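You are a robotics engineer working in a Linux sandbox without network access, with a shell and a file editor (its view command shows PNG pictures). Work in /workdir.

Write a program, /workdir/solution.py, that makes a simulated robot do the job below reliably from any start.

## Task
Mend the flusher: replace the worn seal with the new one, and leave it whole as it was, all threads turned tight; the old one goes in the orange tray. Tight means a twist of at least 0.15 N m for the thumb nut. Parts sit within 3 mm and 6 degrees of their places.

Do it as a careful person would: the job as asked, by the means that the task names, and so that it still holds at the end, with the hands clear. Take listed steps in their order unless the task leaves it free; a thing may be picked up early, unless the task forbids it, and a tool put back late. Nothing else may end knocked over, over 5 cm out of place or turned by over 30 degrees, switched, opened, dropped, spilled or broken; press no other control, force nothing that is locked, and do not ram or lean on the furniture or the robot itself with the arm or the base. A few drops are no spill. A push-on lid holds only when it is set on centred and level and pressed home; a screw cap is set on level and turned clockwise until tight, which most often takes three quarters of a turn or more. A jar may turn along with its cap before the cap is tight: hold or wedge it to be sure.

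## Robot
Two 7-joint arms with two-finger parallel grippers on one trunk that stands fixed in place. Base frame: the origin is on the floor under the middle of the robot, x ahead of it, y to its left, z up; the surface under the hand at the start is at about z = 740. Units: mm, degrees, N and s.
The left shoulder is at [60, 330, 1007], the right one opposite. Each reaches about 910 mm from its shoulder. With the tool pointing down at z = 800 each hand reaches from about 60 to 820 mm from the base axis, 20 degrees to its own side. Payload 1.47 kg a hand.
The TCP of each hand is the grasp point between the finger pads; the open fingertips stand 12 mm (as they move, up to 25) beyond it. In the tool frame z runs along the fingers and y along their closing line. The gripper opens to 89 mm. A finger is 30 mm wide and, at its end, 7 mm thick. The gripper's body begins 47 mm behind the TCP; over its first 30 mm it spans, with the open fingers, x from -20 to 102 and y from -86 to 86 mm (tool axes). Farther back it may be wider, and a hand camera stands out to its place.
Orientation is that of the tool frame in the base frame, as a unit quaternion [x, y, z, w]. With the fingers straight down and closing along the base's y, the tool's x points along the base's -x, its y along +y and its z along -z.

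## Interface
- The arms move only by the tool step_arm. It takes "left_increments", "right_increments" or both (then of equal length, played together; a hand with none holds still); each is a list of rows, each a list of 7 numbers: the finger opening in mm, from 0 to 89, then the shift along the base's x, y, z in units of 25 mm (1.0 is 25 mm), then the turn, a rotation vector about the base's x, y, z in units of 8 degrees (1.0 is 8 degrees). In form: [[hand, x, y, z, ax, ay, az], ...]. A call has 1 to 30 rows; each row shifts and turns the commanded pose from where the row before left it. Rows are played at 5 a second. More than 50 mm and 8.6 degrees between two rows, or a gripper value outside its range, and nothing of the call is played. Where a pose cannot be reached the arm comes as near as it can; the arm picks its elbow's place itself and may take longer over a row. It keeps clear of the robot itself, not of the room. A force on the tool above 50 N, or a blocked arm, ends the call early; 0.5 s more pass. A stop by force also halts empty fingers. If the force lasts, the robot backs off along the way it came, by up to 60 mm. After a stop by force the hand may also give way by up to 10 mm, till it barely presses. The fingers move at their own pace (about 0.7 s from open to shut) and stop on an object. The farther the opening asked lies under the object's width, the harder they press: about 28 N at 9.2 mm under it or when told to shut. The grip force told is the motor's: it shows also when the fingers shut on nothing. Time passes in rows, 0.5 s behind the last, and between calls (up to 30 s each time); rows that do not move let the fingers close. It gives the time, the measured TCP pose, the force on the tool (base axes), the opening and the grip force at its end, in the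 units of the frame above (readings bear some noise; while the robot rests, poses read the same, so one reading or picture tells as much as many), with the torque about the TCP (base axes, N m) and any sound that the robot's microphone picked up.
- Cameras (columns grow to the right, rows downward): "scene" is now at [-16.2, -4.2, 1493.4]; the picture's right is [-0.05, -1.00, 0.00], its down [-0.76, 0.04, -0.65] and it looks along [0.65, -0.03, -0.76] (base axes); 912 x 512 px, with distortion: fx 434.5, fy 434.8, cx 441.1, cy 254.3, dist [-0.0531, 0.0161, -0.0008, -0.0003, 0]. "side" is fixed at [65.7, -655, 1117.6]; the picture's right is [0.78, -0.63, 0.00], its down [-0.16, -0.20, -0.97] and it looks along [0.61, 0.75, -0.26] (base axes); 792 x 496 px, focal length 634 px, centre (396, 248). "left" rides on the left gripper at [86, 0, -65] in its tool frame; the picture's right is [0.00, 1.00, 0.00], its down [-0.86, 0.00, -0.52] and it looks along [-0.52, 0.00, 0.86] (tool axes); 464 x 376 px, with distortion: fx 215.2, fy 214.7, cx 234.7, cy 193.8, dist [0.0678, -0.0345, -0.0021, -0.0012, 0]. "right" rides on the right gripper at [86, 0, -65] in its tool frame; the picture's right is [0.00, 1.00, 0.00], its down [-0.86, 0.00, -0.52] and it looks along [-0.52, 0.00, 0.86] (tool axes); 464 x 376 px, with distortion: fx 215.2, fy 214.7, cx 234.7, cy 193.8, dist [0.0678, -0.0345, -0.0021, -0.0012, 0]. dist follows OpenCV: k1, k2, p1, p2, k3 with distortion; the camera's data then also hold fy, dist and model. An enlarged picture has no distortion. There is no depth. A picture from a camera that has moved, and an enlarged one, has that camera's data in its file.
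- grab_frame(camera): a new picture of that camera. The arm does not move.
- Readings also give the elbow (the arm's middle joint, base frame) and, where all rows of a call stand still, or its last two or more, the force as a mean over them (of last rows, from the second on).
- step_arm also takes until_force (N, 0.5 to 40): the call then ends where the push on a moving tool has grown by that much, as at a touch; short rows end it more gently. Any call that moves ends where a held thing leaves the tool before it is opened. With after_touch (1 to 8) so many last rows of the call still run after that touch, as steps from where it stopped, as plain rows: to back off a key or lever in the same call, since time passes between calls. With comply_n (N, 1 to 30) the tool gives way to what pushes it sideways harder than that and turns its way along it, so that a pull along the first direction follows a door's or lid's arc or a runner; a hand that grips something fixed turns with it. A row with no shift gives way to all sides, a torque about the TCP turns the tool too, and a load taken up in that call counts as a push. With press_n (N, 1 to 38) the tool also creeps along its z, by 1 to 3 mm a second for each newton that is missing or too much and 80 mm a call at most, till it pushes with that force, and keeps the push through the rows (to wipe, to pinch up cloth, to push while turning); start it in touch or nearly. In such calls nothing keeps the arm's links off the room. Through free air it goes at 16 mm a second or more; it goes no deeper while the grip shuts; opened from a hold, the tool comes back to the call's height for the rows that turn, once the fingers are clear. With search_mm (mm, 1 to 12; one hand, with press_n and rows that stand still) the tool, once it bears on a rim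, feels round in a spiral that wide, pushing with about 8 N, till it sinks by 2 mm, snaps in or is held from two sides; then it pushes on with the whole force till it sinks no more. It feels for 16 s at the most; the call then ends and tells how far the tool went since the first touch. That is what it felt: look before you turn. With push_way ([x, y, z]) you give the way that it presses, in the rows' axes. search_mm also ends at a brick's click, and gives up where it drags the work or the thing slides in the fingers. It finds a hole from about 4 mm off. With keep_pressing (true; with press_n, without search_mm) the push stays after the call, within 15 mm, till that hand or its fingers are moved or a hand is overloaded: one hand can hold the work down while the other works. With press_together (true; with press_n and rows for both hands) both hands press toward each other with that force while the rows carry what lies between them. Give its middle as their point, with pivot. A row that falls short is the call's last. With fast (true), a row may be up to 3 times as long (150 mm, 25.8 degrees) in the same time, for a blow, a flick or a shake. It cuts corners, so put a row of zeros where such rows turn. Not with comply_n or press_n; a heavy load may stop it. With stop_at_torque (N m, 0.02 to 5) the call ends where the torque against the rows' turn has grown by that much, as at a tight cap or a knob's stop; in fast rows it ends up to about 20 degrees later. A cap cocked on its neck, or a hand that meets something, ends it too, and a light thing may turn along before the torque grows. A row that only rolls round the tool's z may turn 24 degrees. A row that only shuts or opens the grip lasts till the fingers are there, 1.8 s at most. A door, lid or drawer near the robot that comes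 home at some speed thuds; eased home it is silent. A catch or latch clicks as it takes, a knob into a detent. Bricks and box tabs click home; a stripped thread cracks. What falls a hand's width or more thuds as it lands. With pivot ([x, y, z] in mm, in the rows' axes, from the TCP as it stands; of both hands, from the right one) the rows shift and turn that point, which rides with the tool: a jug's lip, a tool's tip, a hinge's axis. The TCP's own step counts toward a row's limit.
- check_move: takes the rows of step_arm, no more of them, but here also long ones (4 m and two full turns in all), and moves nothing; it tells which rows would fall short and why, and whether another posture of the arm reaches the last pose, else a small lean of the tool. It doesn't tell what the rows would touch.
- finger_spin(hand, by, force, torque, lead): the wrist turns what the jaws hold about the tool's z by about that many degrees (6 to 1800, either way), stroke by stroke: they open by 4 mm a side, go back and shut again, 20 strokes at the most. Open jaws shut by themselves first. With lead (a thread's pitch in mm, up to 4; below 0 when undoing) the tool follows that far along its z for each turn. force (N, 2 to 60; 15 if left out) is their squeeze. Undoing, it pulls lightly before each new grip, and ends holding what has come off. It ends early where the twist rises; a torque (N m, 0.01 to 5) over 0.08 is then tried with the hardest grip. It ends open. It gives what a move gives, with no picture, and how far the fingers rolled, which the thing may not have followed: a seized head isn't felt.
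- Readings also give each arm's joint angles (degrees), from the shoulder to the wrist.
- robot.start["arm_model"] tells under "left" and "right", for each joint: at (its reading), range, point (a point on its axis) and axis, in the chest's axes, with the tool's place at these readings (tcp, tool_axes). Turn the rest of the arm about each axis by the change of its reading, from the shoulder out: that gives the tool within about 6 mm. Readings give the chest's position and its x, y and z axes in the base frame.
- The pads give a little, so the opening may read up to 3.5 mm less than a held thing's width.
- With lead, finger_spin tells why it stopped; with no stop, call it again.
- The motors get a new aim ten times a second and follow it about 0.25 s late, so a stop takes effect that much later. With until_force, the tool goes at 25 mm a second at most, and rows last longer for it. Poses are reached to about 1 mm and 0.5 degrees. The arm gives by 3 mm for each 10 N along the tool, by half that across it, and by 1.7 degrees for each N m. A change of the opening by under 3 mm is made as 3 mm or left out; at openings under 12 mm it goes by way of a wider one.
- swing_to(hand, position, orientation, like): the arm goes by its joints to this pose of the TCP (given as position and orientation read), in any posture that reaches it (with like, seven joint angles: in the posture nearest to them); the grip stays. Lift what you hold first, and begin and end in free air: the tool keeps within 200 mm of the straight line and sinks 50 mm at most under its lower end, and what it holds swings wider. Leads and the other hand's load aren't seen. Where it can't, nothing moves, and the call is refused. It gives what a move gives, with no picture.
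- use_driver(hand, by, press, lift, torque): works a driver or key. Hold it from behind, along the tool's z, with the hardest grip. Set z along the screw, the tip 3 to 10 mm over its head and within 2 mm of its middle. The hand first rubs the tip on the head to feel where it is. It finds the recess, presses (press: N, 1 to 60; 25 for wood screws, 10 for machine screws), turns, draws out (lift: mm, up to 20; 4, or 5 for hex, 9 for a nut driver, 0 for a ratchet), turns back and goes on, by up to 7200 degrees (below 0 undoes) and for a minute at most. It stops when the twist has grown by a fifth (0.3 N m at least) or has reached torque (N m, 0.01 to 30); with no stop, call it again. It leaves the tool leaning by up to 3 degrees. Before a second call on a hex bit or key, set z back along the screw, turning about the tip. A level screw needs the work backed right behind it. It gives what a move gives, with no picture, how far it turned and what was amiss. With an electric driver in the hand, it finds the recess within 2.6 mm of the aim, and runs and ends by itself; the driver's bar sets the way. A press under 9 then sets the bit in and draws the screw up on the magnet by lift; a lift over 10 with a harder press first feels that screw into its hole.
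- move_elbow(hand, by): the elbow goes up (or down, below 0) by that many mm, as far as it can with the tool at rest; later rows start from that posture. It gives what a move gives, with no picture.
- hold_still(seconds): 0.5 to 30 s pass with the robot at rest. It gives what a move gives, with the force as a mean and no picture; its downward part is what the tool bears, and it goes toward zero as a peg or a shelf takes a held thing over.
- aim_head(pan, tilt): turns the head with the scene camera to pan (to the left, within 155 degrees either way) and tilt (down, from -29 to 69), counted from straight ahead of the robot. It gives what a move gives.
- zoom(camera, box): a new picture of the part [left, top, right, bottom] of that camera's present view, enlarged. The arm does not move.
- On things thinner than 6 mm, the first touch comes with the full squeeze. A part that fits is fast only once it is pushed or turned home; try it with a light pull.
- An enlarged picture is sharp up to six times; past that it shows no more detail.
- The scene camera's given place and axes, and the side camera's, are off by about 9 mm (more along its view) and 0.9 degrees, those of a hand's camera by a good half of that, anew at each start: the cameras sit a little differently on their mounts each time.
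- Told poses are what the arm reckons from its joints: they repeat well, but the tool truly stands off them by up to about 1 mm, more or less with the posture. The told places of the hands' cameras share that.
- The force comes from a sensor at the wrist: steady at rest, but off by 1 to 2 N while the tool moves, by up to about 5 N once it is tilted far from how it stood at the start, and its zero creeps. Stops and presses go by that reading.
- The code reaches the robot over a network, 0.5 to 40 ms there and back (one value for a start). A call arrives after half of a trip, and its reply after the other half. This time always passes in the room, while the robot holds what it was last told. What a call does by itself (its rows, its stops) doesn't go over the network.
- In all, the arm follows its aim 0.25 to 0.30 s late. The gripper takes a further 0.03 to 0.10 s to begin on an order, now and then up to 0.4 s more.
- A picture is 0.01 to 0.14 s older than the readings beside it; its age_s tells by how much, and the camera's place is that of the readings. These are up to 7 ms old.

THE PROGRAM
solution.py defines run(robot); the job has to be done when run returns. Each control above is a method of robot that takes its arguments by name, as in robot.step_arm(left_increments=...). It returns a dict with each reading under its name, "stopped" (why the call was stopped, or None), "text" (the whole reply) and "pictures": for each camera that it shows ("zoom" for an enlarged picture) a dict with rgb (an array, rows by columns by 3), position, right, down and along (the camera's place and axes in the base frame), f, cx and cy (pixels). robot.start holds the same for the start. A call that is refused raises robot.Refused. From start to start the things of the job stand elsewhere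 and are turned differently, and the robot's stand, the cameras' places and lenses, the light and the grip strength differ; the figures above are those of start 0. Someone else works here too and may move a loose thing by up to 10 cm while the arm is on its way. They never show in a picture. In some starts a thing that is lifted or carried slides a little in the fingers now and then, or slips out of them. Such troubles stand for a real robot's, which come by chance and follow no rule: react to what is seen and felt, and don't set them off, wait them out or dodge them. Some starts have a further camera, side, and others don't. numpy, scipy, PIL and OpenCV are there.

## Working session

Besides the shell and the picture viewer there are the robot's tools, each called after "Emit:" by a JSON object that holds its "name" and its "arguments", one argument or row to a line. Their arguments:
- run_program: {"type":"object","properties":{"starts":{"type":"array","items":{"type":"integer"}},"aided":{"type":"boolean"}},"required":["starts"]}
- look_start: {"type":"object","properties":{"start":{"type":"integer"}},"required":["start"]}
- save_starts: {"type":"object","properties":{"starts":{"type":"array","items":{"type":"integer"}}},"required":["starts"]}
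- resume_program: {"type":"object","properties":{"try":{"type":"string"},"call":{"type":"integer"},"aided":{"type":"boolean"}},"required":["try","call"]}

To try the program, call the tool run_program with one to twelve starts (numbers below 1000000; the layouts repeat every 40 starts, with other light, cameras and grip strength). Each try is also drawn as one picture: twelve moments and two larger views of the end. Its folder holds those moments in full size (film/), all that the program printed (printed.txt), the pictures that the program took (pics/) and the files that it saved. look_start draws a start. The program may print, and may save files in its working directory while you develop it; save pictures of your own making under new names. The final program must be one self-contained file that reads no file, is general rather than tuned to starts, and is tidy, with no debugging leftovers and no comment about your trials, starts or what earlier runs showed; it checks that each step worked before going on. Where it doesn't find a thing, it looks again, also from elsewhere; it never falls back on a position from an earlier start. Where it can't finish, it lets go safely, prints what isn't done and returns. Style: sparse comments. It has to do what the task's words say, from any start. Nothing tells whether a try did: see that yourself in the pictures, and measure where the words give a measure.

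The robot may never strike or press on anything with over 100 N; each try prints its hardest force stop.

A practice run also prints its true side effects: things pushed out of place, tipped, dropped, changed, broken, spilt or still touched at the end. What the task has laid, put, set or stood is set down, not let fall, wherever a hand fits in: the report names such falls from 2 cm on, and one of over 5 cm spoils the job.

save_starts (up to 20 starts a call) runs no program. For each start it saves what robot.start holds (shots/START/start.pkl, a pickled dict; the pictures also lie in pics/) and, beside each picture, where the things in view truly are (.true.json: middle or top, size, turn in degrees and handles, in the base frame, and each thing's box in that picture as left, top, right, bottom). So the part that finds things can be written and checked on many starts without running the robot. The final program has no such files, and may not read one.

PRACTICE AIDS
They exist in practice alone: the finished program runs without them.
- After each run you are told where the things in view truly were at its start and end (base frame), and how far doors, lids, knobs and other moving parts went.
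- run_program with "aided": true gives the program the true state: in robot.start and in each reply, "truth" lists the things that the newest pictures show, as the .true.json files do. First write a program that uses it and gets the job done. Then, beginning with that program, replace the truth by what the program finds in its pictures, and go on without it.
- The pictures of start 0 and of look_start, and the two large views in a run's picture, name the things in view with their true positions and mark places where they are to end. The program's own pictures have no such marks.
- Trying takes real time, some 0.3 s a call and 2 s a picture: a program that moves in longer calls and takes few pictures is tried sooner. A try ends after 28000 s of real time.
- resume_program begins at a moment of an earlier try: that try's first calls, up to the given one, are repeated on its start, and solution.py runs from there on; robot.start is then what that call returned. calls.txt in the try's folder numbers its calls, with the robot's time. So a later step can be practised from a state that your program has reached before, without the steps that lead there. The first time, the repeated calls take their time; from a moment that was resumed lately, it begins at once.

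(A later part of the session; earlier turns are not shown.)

View /workdir/dev/v.png

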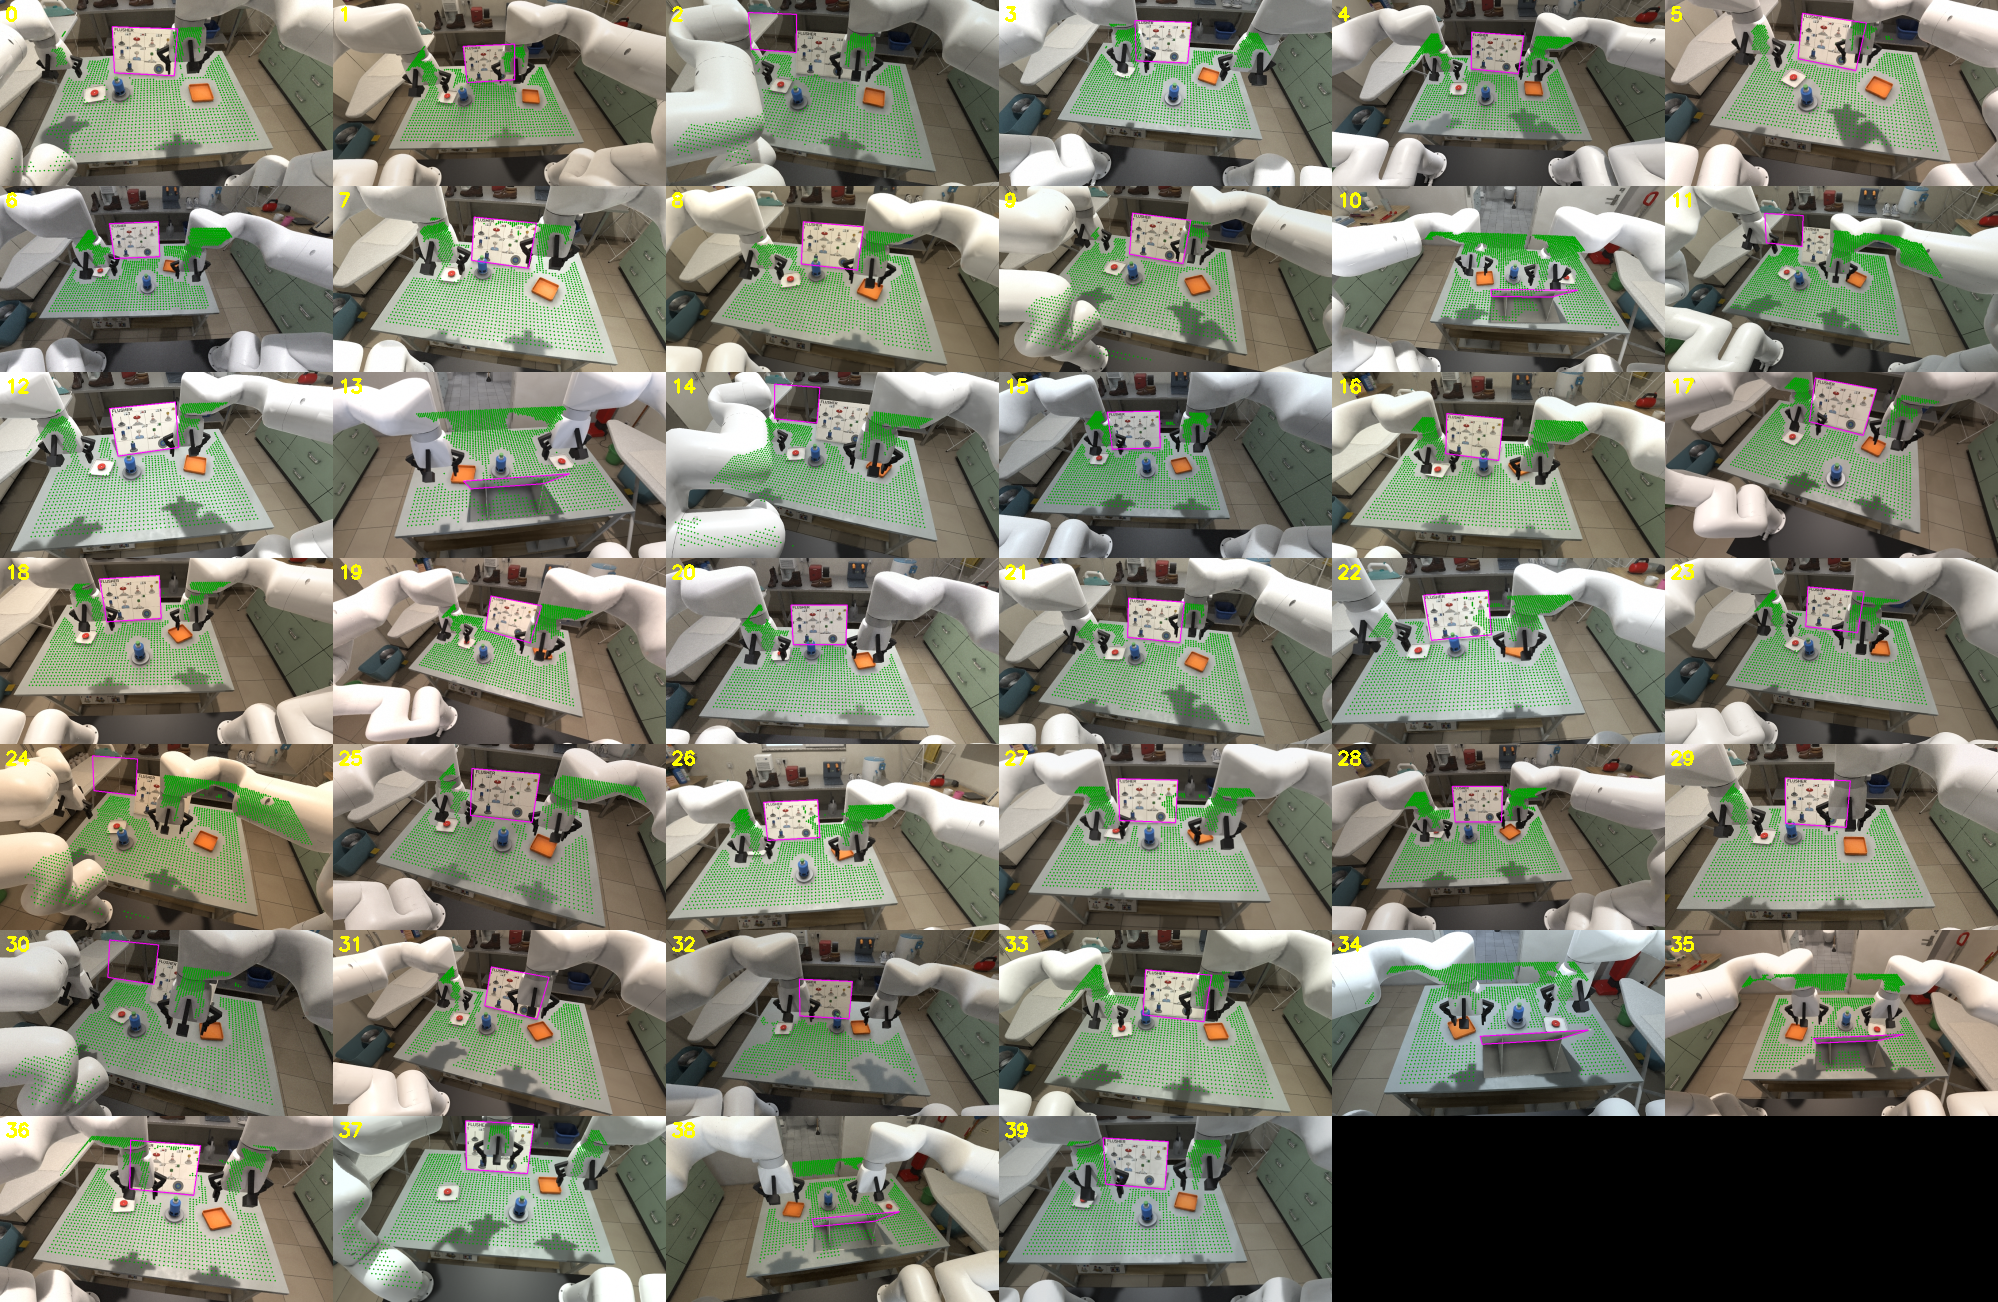

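```bash
cd /workdir; ls; ls dev runs; cat dev/p1_vision.py
```

```text
dev
pics
runs
shots
solution.py
start0
dev:
__pycache__
hand.pkl
lib.py
m0.png
m1.png
mont.py
p1_vision.py
summ.py
t1.py
t2.py
t3.py
v.png
vt.py

runs:
003_start0
004_start0
005_start0
006_start0
007_start0
008_start0
009_start0
009_start1
009_start4
"""Mend the flusher: take it apart, change the seal, build it up again."""
from collections import namedtuple

import cv2
import numpy as np
from scipy.spatial import cKDTree
from scipy.spatial.transform import Rotation

UP = np.array([0.0, 0.0, 1.0])
TABLE = 740.0


def unit(v):
    v = np.asarray(v, float)
    return v / np.maximum(np.linalg.norm(v, axis=-1, keepdims=True), 1e-9)


def turn(degrees):
    return cv2.Rodrigues(np.radians(np.asarray(degrees, float)))[0]


def rotvec(matrix):
    return Rotation.from_matrix(matrix).as_rotvec(degrees=True)


def at(p, z):
    return np.array([p[0], p[1], z], float)


def apart(a, b):
    return float(np.hypot(a[0] - b[0], a[1] - b[1]))


def lean(axis):
    return float(np.degrees(np.arccos(np.clip(axis[2], -1, 1))))


def frame_of(axis):
    side = unit(np.cross([0, 1, 0] if abs(axis[1]) < 0.9 else [1, 0, 0], axis))
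    return np.column_stack([side, np.cross(axis, side), axis])


def grid(*ranges):
    return np.stack(np.meshgrid(*ranges, indexing="ij"), -1).reshape(-1, len(ranges))


def span(reach, step):
    n = int(round(reach / step))
    return np.arange(-n, n + 1) * float(step)


# ---------------------------------------------------------------- shapes

Drum = namedtuple("Drum", "r low high bevel bore", defaults=(0.0, 0.0))


class Shape:
    """A round body as a stack of drums, from the middle of its underside; screens only hide its edges."""

    def __init__(self, *drums, screens=()):
        self.drums, self.screens = drums, screens
        self.height = max(d.high for d in drums)
        self.radius = max(d.r for d in drums)

    def __add__(self, other):
        return Shape(*self.drums, *other.drums)

    def raised(self, z):
        return Shape(*(d._replace(low=d.low + z, high=d.high + z) for d in self.drums))

    def amid(self, other):
        return Shape(*self.drums, screens=other.drums)

    def hides(self, points, eye):
        way = eye - points
        rise = np.where(np.abs(way[:, 2]) < 1e-6, 1e-6, way[:, 2])
        nearest = -(points[:, :2] * way[:, :2]).sum(1) / ((way[:, :2] ** 2).sum(1) + 1e-9)
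        hidden = np.zeros(len(points), bool)
        for d in self.drums + self.screens:
            for r, low, high in ((d.r, d.low + d.bevel, d.high - d.bevel), (d.r - d.bevel, d.low, d.high)):
                a, b = (low - 0.05 - points[:, 2]) / rise, (high - 0.05 - points[:, 2]) / rise
                first, last = np.maximum(np.minimum(a, b), 0), np.maximum(a, b)
                t = np.clip(nearest, first, last)[:, None]
                hidden |= (last > first) & (np.linalg.norm(points[:, :2] + t * way[:, :2], axis=1) < r - 0.05)
        return hidden

    def outline(self, base, axis, eye, gap):
        """Points and tangents of the edges that can be seen from the eye."""
        frame = frame_of(axis)
        eye = (eye - base) @ frame
        points, tangents = [], []
        for d in self.drums:
            rims = {(d.r, d.low + d.bevel), (d.r, d.high - d.bevel), (d.r - d.bevel, d.high), (d.bore, d.high)}
            for r, z in sorted(rims):
                if r > 0:
                    a = np.linspace(0, 2 * np.pi, max(12, int(2 * np.pi * np.sqrt(12 * r) / gap)), endpoint=False)
                    points.append(np.column_stack([r * np.cos(a), r * np.sin(a), np.full(len(a), z)]))
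                    tangents.append(np.column_stack([-np.sin(a), np.cos(a), 0 * a]))
            away = np.hypot(*eye[:2])
            if away > 1.2 * d.r:
                z = np.arange(d.low + d.bevel + gap / 2, d.high - d.bevel, 1.5 * gap)
                for a in np.arctan2(eye[1], eye[0]) + np.array([1, -1]) * np.arccos(d.r / away):
                    points.append(np.column_stack([0 * z + d.r * np.cos(a), 0 * z + d.r * np.sin(a), z]))
                    tangents.append(np.tile(UP, (len(z), 1)))
        points, tangents = np.vstack(points), np.vstack(tangents)
        seen = ~self.hides(points, eye)
        return base + points[seen] @ frame.T, tangents[seen] @ frame.T


SEAT = Shape(Drum(56, 0, 16, 2), Drum(34, 29, 35, 0.6), Drum(25.5, 35, 40), Drum(18, 40, 50), Drum(4, 50, 146, 1.2))
SEAL = Shape(Drum(24, 0, 6, 0.8, 5))
TUBE = Shape(Drum(22, 0, 3, 0.5), Drum(16, 3, 16), Drum(12, 16, 54, 1, 4.8))
FLOAT = Shape(Drum(22, 0, 28, 2, 13))
CAGE = Shape(Drum(29, 0, 83, 1.5, 4.8))
NUT = Shape(Drum(14.6, 0, 12, 0.5, 4.6))
CAP = Shape(Drum(11, 0, 17, 1.2))


# ---------------------------------------------------------------- pictures

def fingertip(opening):
    """How far the fingertips stand beyond the TCP."""
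    return float(np.interp(opening, [0, 22, 30, 45, 58, 75, 89], [25.0, 25.3, 25.0, 23.7, 21.7, 17.4, 12.7]))


class View:
    """A picture with its camera; mount is the camera's shift and turn from its told place."""

    def __init__(self, picture, mount=None, fingers=None):
        self.rgb = np.ascontiguousarray(picture["rgb"]).astype(np.float32)
        self.told = np.array(picture["position"], float)
        self.told_axes = Rotation.from_matrix(
            np.column_stack([picture["right"], picture["down"], picture["along"]])).as_matrix()
        self.f = np.array([picture["f"], picture.get("fy", picture["f"])], float)
        self.c = np.array([picture["cx"], picture["cy"]], float) - 0.5
        self.dist = np.array(picture.get("dist", np.zeros(5)), float)
        self.size = np.array(self.rgb.shape[1::-1])
        self.fingers = fingers
        self.fields = {}
        self.smooth = cv2.GaussianBlur(self.rgb, (0, 0), 0.9)
        self.set_mount(np.zeros(6) if mount is None else mount)

    def set_mount(self, mount):
        self.eye = self.told + self.told_axes @ mount[:3]
        self.axes = self.told_axes @ turn(mount[3:])

    def project(self, points):
        q = (points - self.eye) @ self.axes
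        depth = np.maximum(q[..., 2], 1e-3)
        x, y = q[..., 0] / depth, q[..., 1] / depth
        if self.dist.any():
            k1, k2, p1, p2, k3 = self.dist
            r2 = np.minimum(x * x + y * y, 2.5)
            s = 1 + r2 * (k1 + r2 * (k2 + r2 * k3))
            x, y = x * s + 2 * p1 * x * y + p2 * (r2 + 2 * x * x), y * s + p1 * (r2 + 2 * y * y) + 2 * p2 * x * y
        return np.stack([x, y], -1) * self.f + self.c

    def on_level(self, pixel, z):
        lens = np.array([[self.f[0], 0, self.c[0]], [0, self.f[1], self.c[1]], [0, 0, 1]])
        ray = self.axes @ np.append(cv2.undistortPoints(np.array([[pixel]], float), lens, self.dist), 1)
        return self.eye + ray * (z - self.eye[2]) / min(ray[2], -1e-3)

    def scale(self, point):
        """Pixels a millimetre."""
        return self.f[0] / max((point - self.eye) @ self.axes[:, 2], 20)

    def inside(self, pixels, margin=2):
        return ((pixels >= margin) & (pixels < self.size - 1 - margin)).all(-1)

    def behind_fingers(self, points):
        hidden = np.zeros(len(points), bool)
        if self.fingers is not None:
            place, axes, opening = self.fingers
            p, eye = (points - place) @ axes, (self.eye - place) @ axes
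            for x in np.linspace(-15, 15, 7):
                t = (x - p[:, 0]) / np.where(np.abs(eye[0] - p[:, 0]) < 1e-3, 1e-3, eye[0] - p[:, 0])
                q = p + t[:, None] * (eye - p)
                out = np.abs(q[:, 1]) - opening / 2
                hidden |= (t > 0) & (t < 1) & (q[:, 2] < fingertip(opening)) & (out > 0.3) & (out < 16)
        return hidden

    def edges_of(self, shape, base, axis, gap):
        """The shape's edge points, their pixels and their normals in the picture."""
        points, tangents = shape.outline(base, axis, self.eye, gap)
        pixels = self.project(points)
        way = unit(self.project(points + 0.2 * tangents) - pixels)
        seen = ~self.behind_fingers(points)
        return points[seen], pixels[seen], np.column_stack([-way[:, 1], way[:, 0]])[seen]

    def field(self, blur):
        """Each pixel's edge direction as a doubled angle, of length 1 on a clear edge."""
        blur = round(max(blur, 0.8) * 4) / 4
        if blur not in self.fields:
            soft = cv2.GaussianBlur(self.rgb, (0, 0), blur)
            gx, gy = (cv2.Sobel(soft, cv2.CV_32F, i, 1 - i) * (blur / 8) for i in (1, 0))
            xx, xy, yy = (gx * gx).sum(2), (gx * gy).sum(2), (gy * gy).sum(2)
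            floor = 6.0 + 6 * np.median((xx + yy)[::3, ::3])
            self.fields[blur] = ((xx - yy + 2j * xy) / (xx + yy + floor)).astype(np.complex64)
        return self.fields[blur]

    def agreement(self, pixels, normals, blur):
        ij = np.clip(np.rint(pixels), 0, self.size - 1).astype(int)
        value = (self.field(blur)[ij[..., 1], ij[..., 0]] * (normals[..., 0] - 1j * normals[..., 1]) ** 2).real
        return value * self.inside(pixels)

    def offsets(self, pixels, normals, reach):
        """How far along each normal the nearest good edge lies, and how clear it is."""
        steps = span(reach + 1.5, 0.5)
        line = (pixels[:, None] + steps[:, None] * normals[:, None]).astype(np.float32)
        colour = cv2.remap(self.smooth, line[..., 0], line[..., 1], cv2.INTER_CUBIC, borderMode=cv2.BORDER_REPLICATE)
        slope = np.linalg.norm(colour[:, 2:] - colour[:, :-2], axis=2)
        before, middle, after = slope[:, :-2], slope[:, 1:-1], slope[:, 2:]
        steps = steps[2:-2]
        clear = np.clip(self.agreement(line[:, 2:-2], normals[:, None], 1.0), 0, 1)
        merit = ((middle >= before) & (middle > after)) * clear * middle ** 0.3 * np.exp(-(steps / reach) ** 2)
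        k, n = merit.argmax(1), np.arange(len(pixels))
        bend = np.minimum(before[n, k] - 2 * middle[n, k] + after[n, k], -1e-6)
        fine = np.clip(0.25 * (before[n, k] - after[n, k]) / bend, -0.25, 0.25)
        return steps[k] + fine, clear[n, k] * (merit[n, k] > 0)

    def colour_at(self, points):
        ij = np.clip(np.rint(self.project(points)), 0, self.size - 1).astype(int)
        return self.smooth[ij[..., 1], ij[..., 0]]


Fit = namedtuple("Fit", "base axis score mount")


def sweep(view, shape, base, axis, shifts, step):
    """How well the shape's edges agree with the picture at each shift from base."""
    scale = view.scale(base)
    points, _, normals = view.edges_of(shape, base, axis, max(3.0, shape.radius / 6))
    if len(points) < 12:
        return np.zeros(len(shifts))
    scores = []
    for part in np.array_split(shifts, 1 + len(shifts) * len(points) // 150000):
        pixels = view.project(points + part[:, None])
        count = np.maximum(view.inside(pixels).sum(1), 0.6 * len(points))
        scores.append(view.agreement(pixels, normals, 0.5 * step * scale).sum(1) / count)
    return np.concatenate(scores)


def refine(views, shape, base, axis=UP, give=(5, 5, 0), tip=0.0, mount=None, loose=0.0, reaches=(4, 3, 2, 1.5, 1.5)):
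    """Least squares on edges. give (mm), tip (degrees) and loose (the mount) say how far each may be off."""
    sigma = np.concatenate([give, [tip] * 3, loose * np.array([3.5, 3.5, 3.5, 0.4, 0.4, 0.4])])
    x = np.zeros(12)
    if loose:
        x[6:] = mount
    score = 0.0
    for reach in reaches:
        rows, misses, weights, hits = [], [], [], []
        here, way = base + x[:3], turn(x[3:6]) @ axis
        for view in views:
            if loose:
                view.set_mount(x[6:])
            points, pixels, normals = view.edges_of(shape, here, way, 1.2)
            seen = view.inside(pixels, 4)
            if seen.sum() < 20:
                continue
            points, pixels, normals = points[seen], pixels[seen], normals[seen]
            miss, clear = view.offsets(pixels, normals, reach)
            q = (points - view.eye) @ view.axes
            g = np.column_stack([normals, -(normals * q[:, :2]).sum(1) / q[:, 2]]) * view.f[0] / q[:, 2:]
            world = g @ view.axes.T
            rows.append(np.hstack([world, np.radians(np.cross(points - here, world)), -g, np.radians(np.cross(g, q))]))
            misses.append(miss)
            weights.append(clear * 120 / len(miss))
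            hits.append(np.mean(clear * np.exp(-(miss / 1.3) ** 2)))
        if not rows:
            return Fit(here, way, 0.0, mount)
        rows, misses, weights = np.vstack(rows) * sigma, np.concatenate(misses), np.concatenate(weights)
        held = np.divide(x, sigma, out=np.zeros(12), where=sigma > 0)
        change = np.zeros(12)
        for _ in range(4):
            w = weights / (1 + ((misses - rows @ change) / (0.4 * reach)) ** 2)
            change = np.linalg.solve(rows.T @ (rows * w[:, None]) + np.eye(12), rows.T @ (w * misses) - held)
        x += change * sigma
        score = float(np.mean(hits))
    return Fit(base + x[:3], turn(x[3:6]) @ axis, score, x[6:] if loose else mount)


def search(view, shape, centre, radius, depth=0.0, axis=UP, tip=0.0, keep=3):
    """Fits of the shape within radius of centre and depth of its height, the best first."""
    step = max(1.0, 1.3 / view.scale(centre), radius / 90)
    tile = min(radius, 24.0)
    local = grid(span(tile, step), span(tile, step), span(depth, 1.5 * step))
    places, scores = [], []
    for shift in grid(*[span(np.ceil(radius / (2 * tile) - 0.5) * 2 * tile, 2 * tile)] * 2, [0.0]):
        ends = view.project(centre + shift + np.outer([0, shape.height], axis))
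        if np.linalg.norm(shift) < radius + 1.42 * tile and view.inside(ends, -tile * view.scale(centre)).any():
            places.append(centre + shift + local)
            scores.append(sweep(view, shape, centre + shift, axis, local, step))
    if not places:
        return []
    places, scores = np.vstack(places), np.concatenate(scores)
    fits = []
    for _ in range(keep):
        best = places[scores.argmax()]
        scores[np.linalg.norm(places - best, axis=1) < 3 * step] = -1
        near = grid(*[span(1.5 * step, step / 3)] * 2, span(min(depth, 1.5 * step), step / 2))
        best = best + near[sweep(view, shape, best, axis, near, step / 3).argmax()]
        fits.append(refine([view], shape, best, axis, (5, 5, min(depth, 5)), tip))
    return sorted(fits, key=lambda fit: -fit.score)


# ---------------------------------------------------------------- colours, tray, leaflet and table

# lowest hue, highest hue, lowest saturation
COLOURS = {"blue": (203, 232, 0.42), "green": (85, 145, 0.3), "yellow": (38, 62, 0.5),
           "orange": (15, 36, 0.52), "red": (345, 373, 0.5)}


def coloured(rgb, colour):
    hsv = cv2.cvtColor(np.clip(rgb, 0, 255).reshape(-1, 1, 3) / np.float32(255), cv2.COLOR_RGB2HSV)
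    hue, saturation, value = np.moveaxis(hsv.reshape(rgb.shape), -1, 0)
    if colour == "dark":
        return value < 0.36
    if colour == "white":
        return (saturation < 0.3) & (value > 0.2)
    low, high, least = COLOURS[colour]
    return ((hue - low) % 360 < high - low) & (saturation > least) & (value > 0.13)


def patches(view, colour, z, area):
    """Places at height z of the colour's patches that are about that large (mm2), the likeliest first."""
    mask = cv2.morphologyEx(coloured(view.smooth, colour).astype(np.uint8), cv2.MORPH_CLOSE, np.ones((3, 3)))
    count, _, stats, middles = cv2.connectedComponentsWithStats(mask)
    found = []
    for i in range(1, count):
        if stats[i, 4] >= 6:
            place = view.on_level(middles[i], z)
            misfit = abs(np.log(stats[i, 4] / view.scale(place) ** 2 / area))
            if misfit < 1.0 and 150 < place[0] < 1000 and abs(place[1]) < 850:
                found.append((misfit, place))
    return [place for _, place in sorted(found, key=lambda item: item[0])]


def from_above(view, centre, reach, step):
    """The picture laid on the level of centre: places, colours and what is in view."""
    side = span(reach, step)
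    places = (centre + grid(side, side, [0.0])).reshape(len(side), len(side), 3)
    pixels = view.project(places).astype(np.float32)
    return places, cv2.remap(view.smooth, pixels[..., 0], pixels[..., 1], cv2.INTER_LINEAR), view.inside(pixels)


def tray_in(view, near, reach):
    """The middle of the orange tray's floor, if all of the tray shows."""
    places, rgb, seen = from_above(view, at(near, TABLE + 20), reach + 100, 2.0)
    mask = cv2.morphologyEx((coloured(rgb, "orange") & seen).astype(np.uint8), cv2.MORPH_OPEN, np.ones((3, 3)))
    for contour in cv2.findContours(mask, cv2.RETR_EXTERNAL, cv2.CHAIN_APPROX_SIMPLE)[0]:
        middle, sides, _ = cv2.minAreaRect(places[contour[:, 0, 1], contour[:, 0, 0], :2].astype(np.float32))
        if 112 < min(sides) and max(sides) < 160:
            return at(middle, TABLE + 4)
    return None


LEAFLET = np.array([[0, -210, 2], [0, 210, 2], [152, 210, 264], [152, -210, 264]], float)


def leaflet_in(view, flusher):
    """The place and heading of the leaflet's leaning board, which faces the flusher."""
    sides = np.roll(LEAFLET, -1, 0) - LEAFLET
    points = (LEAFLET[:, None] + np.linspace(0.05, 0.95, 10)[:, None] * sides[:, None]).reshape(-1, 3)

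    def rate(places, heading, blur):
        pixels = view.project(places[:, None] + points @ turn(heading * UP).T).reshape(len(places), 4, 10, 2)
        way = unit(pixels[:, :, -1:] - pixels[:, :, :1])
        return view.agreement(pixels, np.stack([-way[..., 1], way[..., 0]], -1), blur).mean((1, 2))

    rough = []
    for heading in range(0, 360, 3):
        places = at(flusher, TABLE) + grid(np.arange(70.0, 520, 10), span(400, 12), [0.0]) @ turn(heading * UP).T
        places = places[(places[:, 0] > 250) & (places[:, 0] < 1100)]
        if len(places):
            scores = rate(places, heading, 2.5)
            rough += [(scores[i], heading, places[i]) for i in np.argsort(-scores)[:4]]
    best = (0.0, 0.0, None)
    for _, heading, place in sorted(rough, key=lambda item: -item[0])[:40]:
        places = place + grid(span(15, 3), span(15, 3), [0.0])
        for h in heading + span(2, 1):
            scores = rate(places, h, 1.0)
            best = max(best, (scores.max(), h, places[scores.argmax()]), key=lambda item: item[0])
    print('leaflet score', best)  #D
    return (best[2], best[1]) if best[0] > 0.33 else None


def bare_table(view, near):
    """Places on the table, and for each how far the nearest thing, edge or hidden spot is."""
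    step = 5.0
    places, rgb, seen = from_above(view, np.array([600.0, 0.0, TABLE]), 850, step)
    log = np.log(rgb + 8)
    tint = log - log.mean(2, keepdims=True)
    close = np.linalg.norm(places - at(near, TABLE), axis=2) < 250
    light = log.mean(2) - np.median(log.mean(2)[close & seen])
    mask = seen & (np.linalg.norm(tint - np.median(tint[close & seen], axis=0), axis=2) < 0.055)
    mask = cv2.medianBlur((mask & (light > -0.95) & (light < 0.4)).astype(np.uint8), 3)
    _, labels = cv2.connectedComponents(cv2.morphologyEx(mask, cv2.MORPH_OPEN, np.ones((5, 5))))
    table = labels == 1 + np.bincount(labels[close], minlength=2)[1:].argmax()
    room = step * cv2.distanceTransform(table.astype(np.uint8), cv2.DIST_L2, 5)
    return places[::4, ::4].reshape(-1, 3), room[::4, ::4].ravel()
```

```bash
cd /workdir; cat dev/lib.py; cat dev/vt.py; cat dev/mont.py; cat dev/summ.py; cat solution.py; cat dev/t1.py; cat dev/t3.py
```

```text
import numpy as np, cv2, pickle
from scipy.spatial.transform import Rotation as Rot
np.set_printoptions(precision=2,suppress=True,linewidth=200)
R0=np.diag([-1.,1,-1])
def down(yaw,tilt=0): return Rot.from_euler('z',yaw,degrees=True).as_matrix()@R0@Rot.from_euler('y',tilt,degrees=True).as_matrix()
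class A:
    def __init__(s,robot,h):
        s.r=robot;s.h=h;s.last=robot.start;s.g=robot.start.get(h+'_gripper_width',89)
    def up(s,r,tag=''):
        s.last=r
        h=s.h
        extra=[l for l in r['text'].split('\n') if not l.startswith(('left_','right_','chest','head','time_s','stopped')) and 'allow a turn' not in l]
        print(tag,'t',r['time_s'],'p',s.p,'F',s.F,'T',r[h+'_wrist_torque'],'w',s.w,r[h+'_gripper_force'],'j7',r[h+'_joint angles'][6],r['stopped'],extra)
        return r
    p=property(lambda s:np.array(s.last[s.h+'_position']))
    R=property(lambda s:Rot.from_quat(s.last[s.h+'_orientation']).as_matrix())
    F=property(lambda s:np.array(s.last[s.h+'_ft_force']))
    w=property(lambda s:s.last[s.h+'_gripper_width'])
    def rows(s,rows,tag='',**k):
        return s.up(s.r.step_arm(**{s.h+'_increments':[[float(x) for x in r] for r in rows]},**k),tag)
    def rel(s,d,rv=(0,0,0),step=30,g=None,tag='',n=None,**k):
        if g is not None:s.g=g
        d=np.array(d,float);rv=np.array(rv,float)
        n=n or int(max(1,np.ceil(np.linalg.norm(d)/step),np.ceil(np.linalg.norm(rv)/8)))
        for i in range(0,n,30):
            r=s.rows([[s.g,*(d/n/25),*(rv/n/8)]]*min(30,n-i),tag,**k)
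            if r['stopped']:break
        return r
    def go(s,p,R=None,**k):
        rv=np.zeros(3) if R is None else Rot.from_matrix(R@s.R.T).as_rotvec(degrees=True)
        return s.rel(np.array(p)-s.p,rv,**k)
    def grip(s,g,tag='grip'):
        s.g=g; return s.rows([[g,0,0,0,0,0,0]],tag)
    def truth(s,r=None,names=None):
        for t in (r or s.last).get('truth',[]):
            if names is None or any(n in t['name'] for n in names): print('    ',t['name'],t.get('centre',t.get('top')),t['size'],t['yaw'],t.get('tilt'),t.get('foot_top_z'))
def proj(pic,P):
    d=np.array(P,float)-pic['position']
    return np.array([pic['cx']+pic['f']*(d@pic['right'])/(d@pic['along']),pic['cy']+pic['f']*(d@pic['down'])/(d@pic['along'])])
def zoom(robot,cam,P,rad):
    pic=robot.grab_frame(camera=cam)['pictures'][cam]
    c=proj(pic,P); h=rad*pic['f']/((np.array(P)-pic['position'])@pic['along'])
    H,W=pic['rgb'].shape[:2]
    w=h*W/H
    return robot.zoom(camera=cam,box=[int(max(0,c[0]-w)),int(max(0,c[1]-h)),int(min(W,c[0]+w)),int(min(H,c[1]+h))])
import json,cv2,numpy as np,sys
sys.path.insert(0,'/workdir/dev')
from mont import mont
np.set_printoptions(precision=2,suppress=True,linewidth=200)
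def load(path):
    p=json.load(open(path+'.json')); p['rgb']=cv2.imread(path+'.png')[...,::-1]; return p
def draw(view,items,k=2):
    im=cv2.resize(view.rgb.astype(np.uint8)[...,::-1],None,fx=k,fy=k,interpolation=cv2.INTER_CUBIC)
    for shape,base,axis in items:
        _,px,_=view.edges_of(shape,base,axis,1.5)
        for u in px:
            if np.abs(u).max()<5000: cv2.circle(im,tuple(np.rint(((u+.5)*k-.5)*8).astype(int)),8,(255,0,255),-1,cv2.LINE_AA,3)
    return im
import cv2,sys,numpy as np
def mont(files,cols,w,out,labels=None):
    ims=[]
    for i,f in enumerate(files):
        im=cv2.imread(f) if isinstance(f,str) else f
        im=cv2.resize(im,(w,int(im.shape[0]*w/im.shape[1])),interpolation=cv2.INTER_AREA if w<im.shape[1] else cv2.INTER_CUBIC)
        if labels: cv2.putText(im,str(labels[i]),(5,20),0,0.6,(0,255,255),2)
        ims.append(im)
    h=max(i.shape[0] for i in ims)
    ims=[np.pad(i,((0,h-i.shape[0]),(0,0),(0,0))) for i in ims]
    while len(ims)%cols: ims.append(np.zeros_like(ims[0]))
    cv2.imwrite(out,np.vstack([np.hstack(ims[i:i+cols]) for i in range(0,len(ims),cols)]))
if __name__=='__main__':
    out,cols,w=sys.argv[1],int(sys.argv[2]),int(sys.argv[3])
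    fs=sys.argv[4:]
    mont(fs,cols,w,out,[f.split('/')[-1][:-4] for f in fs])
import json,pickle,glob,numpy as np
for s in range(40):
    try: d=pickle.load(open(f'shots/{s}/start.pkl','rb'))
    except: continue
    th={}
    for f in glob.glob(f'shots/{s}/pics/*.true.json'):
        for t in json.load(open(f))['things']: th[t['name']]=t
    print('==',s,list(d['pictures']),d['left_position'],d['right_position'],d['head pan, tilt'],d['chest position'])
    for n,t in sorted(th.items()): print('   ',n,t.get('centre',t.get('top')),t['size'],t['yaw'],t.get('foot_top_z'))
import sys; sys.path.insert(0,'/workdir/dev')
from lib import *
import time
def run(robot):
    t0=time.time()
    a=A(robot,'left'); b=A(robot,'right')
    a.up=lambda r,tag='':setattr(a,'last',r) or r
    b.rel([0,-220,0])
    a.rel([0,0,0],[0,0,-170])
    R=down(170); c=np.array([620,200,1000.])
    a.go(c,R)
    def ser(tag,moves):
        nonlocal c
        out=[]
        for m in moves:
            a.rows([[89,*(np.array(d)/25),0,0,0] for d in m]); c=c+np.sum(m,0)
            out.append('%.1f %.1f %.1f'%tuple(a.p-c))
        print(tag,' | '.join(out))
    ser('zero',[[(0,0,0)]]*3)
    ser('z30',[[(0,0,-30)],[(0,0,30)]]*5)
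    ser('z2',[[(0,0,-2)]]*5+[[(0,0,2)]]*5)
    ser('x.3',[[(.3,0,0)]]*5+[[(-.3,0,0)]]*5)
    ser('y.3',[[(0,.3,0)]]*5+[[(0,-.3,0)]]*5)
    ser('z30+00',[[(0,0,-30),(0,0,0),(0,0,0)],[(0,0,30),(0,0,0),(0,0,0)]]*4)
    ser('z30slow',[[(0,0,-3)]*10,[(0,0,3)]*10]*3)
    ser('z30ease',[[(0,0,-24),(0,0,-4),(0,0,-1.5),(0,0,-.5)],[(0,0,24),(0,0,4),(0,0,1.5),(0,0,.5)]]*4)
    for st,fast in ((24,False),(25.5,True)):
      for sg in (1,-1,-1,1):
        t=a.last['time_s']
        a.rows([[89,0,0,0,0,0,sg*st/8]]*6,fast=fast); print('roll',round(a.last['time_s']-t,1),a.p-c,a.last['left_joint angles'],a.last['stopped'])
    print('real',time.time()-t0,t0)
from vt import *
from p1_vision import *
import time
R='/workdir/runs/'
X=np.array([621,203,740.])
LIFT=TUBE+FLOAT.raised(16)
WH=SEAT+CAGE.raised(35)
items=[('004_start0/pics/064_zoom',WH+NUT.raised(118)+CAP.raised(136),X),
('005_start0/pics/032_zoom',CAP,np.array([479,119,740.])),
('005_start0/pics/037_zoom',WH+NUT.raised(118),X),
('007_start0/pics/068_zoom',NUT,np.array([481,200,740.])),
('007_start0/pics/089_zoom',CAGE,np.array([481,349,740.])),
('007_start0/pics/095_zoom',SEAT+SEAL.raised(50)+LIFT.raised(56),X),
('008_start0/pics/118_zoom',LIFT,np.array([370,260,740.])),
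('008_start0/pics/122_zoom',SEAT+SEAL.raised(50),X),
('008_start0/pics/110_zoom',SEAT+SEAL.raised(50),X)]
ims=[]
for f,sh,c in items:
    v=View(load(R+f)); t=time.time()
    fs=search(v,sh,c,12,10)
    g=refine([v],sh,fs[0].base,give=(5,5,5),tip=1,reaches=(5,5,4,4,3,2,1.5,1.5))
    print(f,[(x.base-c,round(x.score,2)) for x in fs[:2]],g.base-c,g.axis*57.3,round(g.score,2),round(time.time()-t,2))
    ims.append(draw(v,[(sh,g.base,g.axis)]))
mont(ims,3,660,'/workdir/dev/v.png')
from vt import *
import p1_vision
from p1_vision import *
import pickle,glob,time
p1_vision.print=lambda *a:print('%.2f'%a[1][0],end=' ')
ims=[]
for s in range(40):
    d=pickle.load(open(f'../shots/{s}/start.pkl','rb'))
    th={t['name']:t for f in glob.glob(f'../shots/{s}/pics/*.true.json') for t in json.load(open(f))['things']}
    v=View(d['pictures']['scene']); t=time.time()
    X=np.array(th['valve cage']['centre'])
    fl=patches(v,'blue',820,4300); se=patches(v,'red',758,1550); tr=patches(v,'orange',755,15000)
    trr=tray_in(v,tr[0],30) if tr else None
    lf=leaflet_in(v,X)
    f=lambda l,n,k='centre':[tuple(np.rint((p-th[n][k])[:2]).astype(int).tolist()) for p in l if p is not None]
    pl,room=bare_table(v,X)
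    print(s,f(fl,'valve cage'),f(se,'new seal'),f(tr[:1]+[trr],'orange tray','top'),lf and (lf[0][:2].round(),lf[1],((X-lf[0])@turn(lf[1]*UP))[:2].round()),round(time.time()-t,1))
    im=v.rgb.astype(np.uint8)[...,::-1].copy()
    for u in v.project(pl[room>45]): cv2.circle(im,tuple(np.rint(u).astype(int)),2,(0,160,0),-1)
    if lf: cv2.polylines(im,[np.rint(v.project(lf[0]+LEAFLET@turn(lf[1]*UP).T)).astype(np.int32)],True,(255,0,255),2)
    ims.append(im)
mont(ims,6,333,'v.png',range(40))
```

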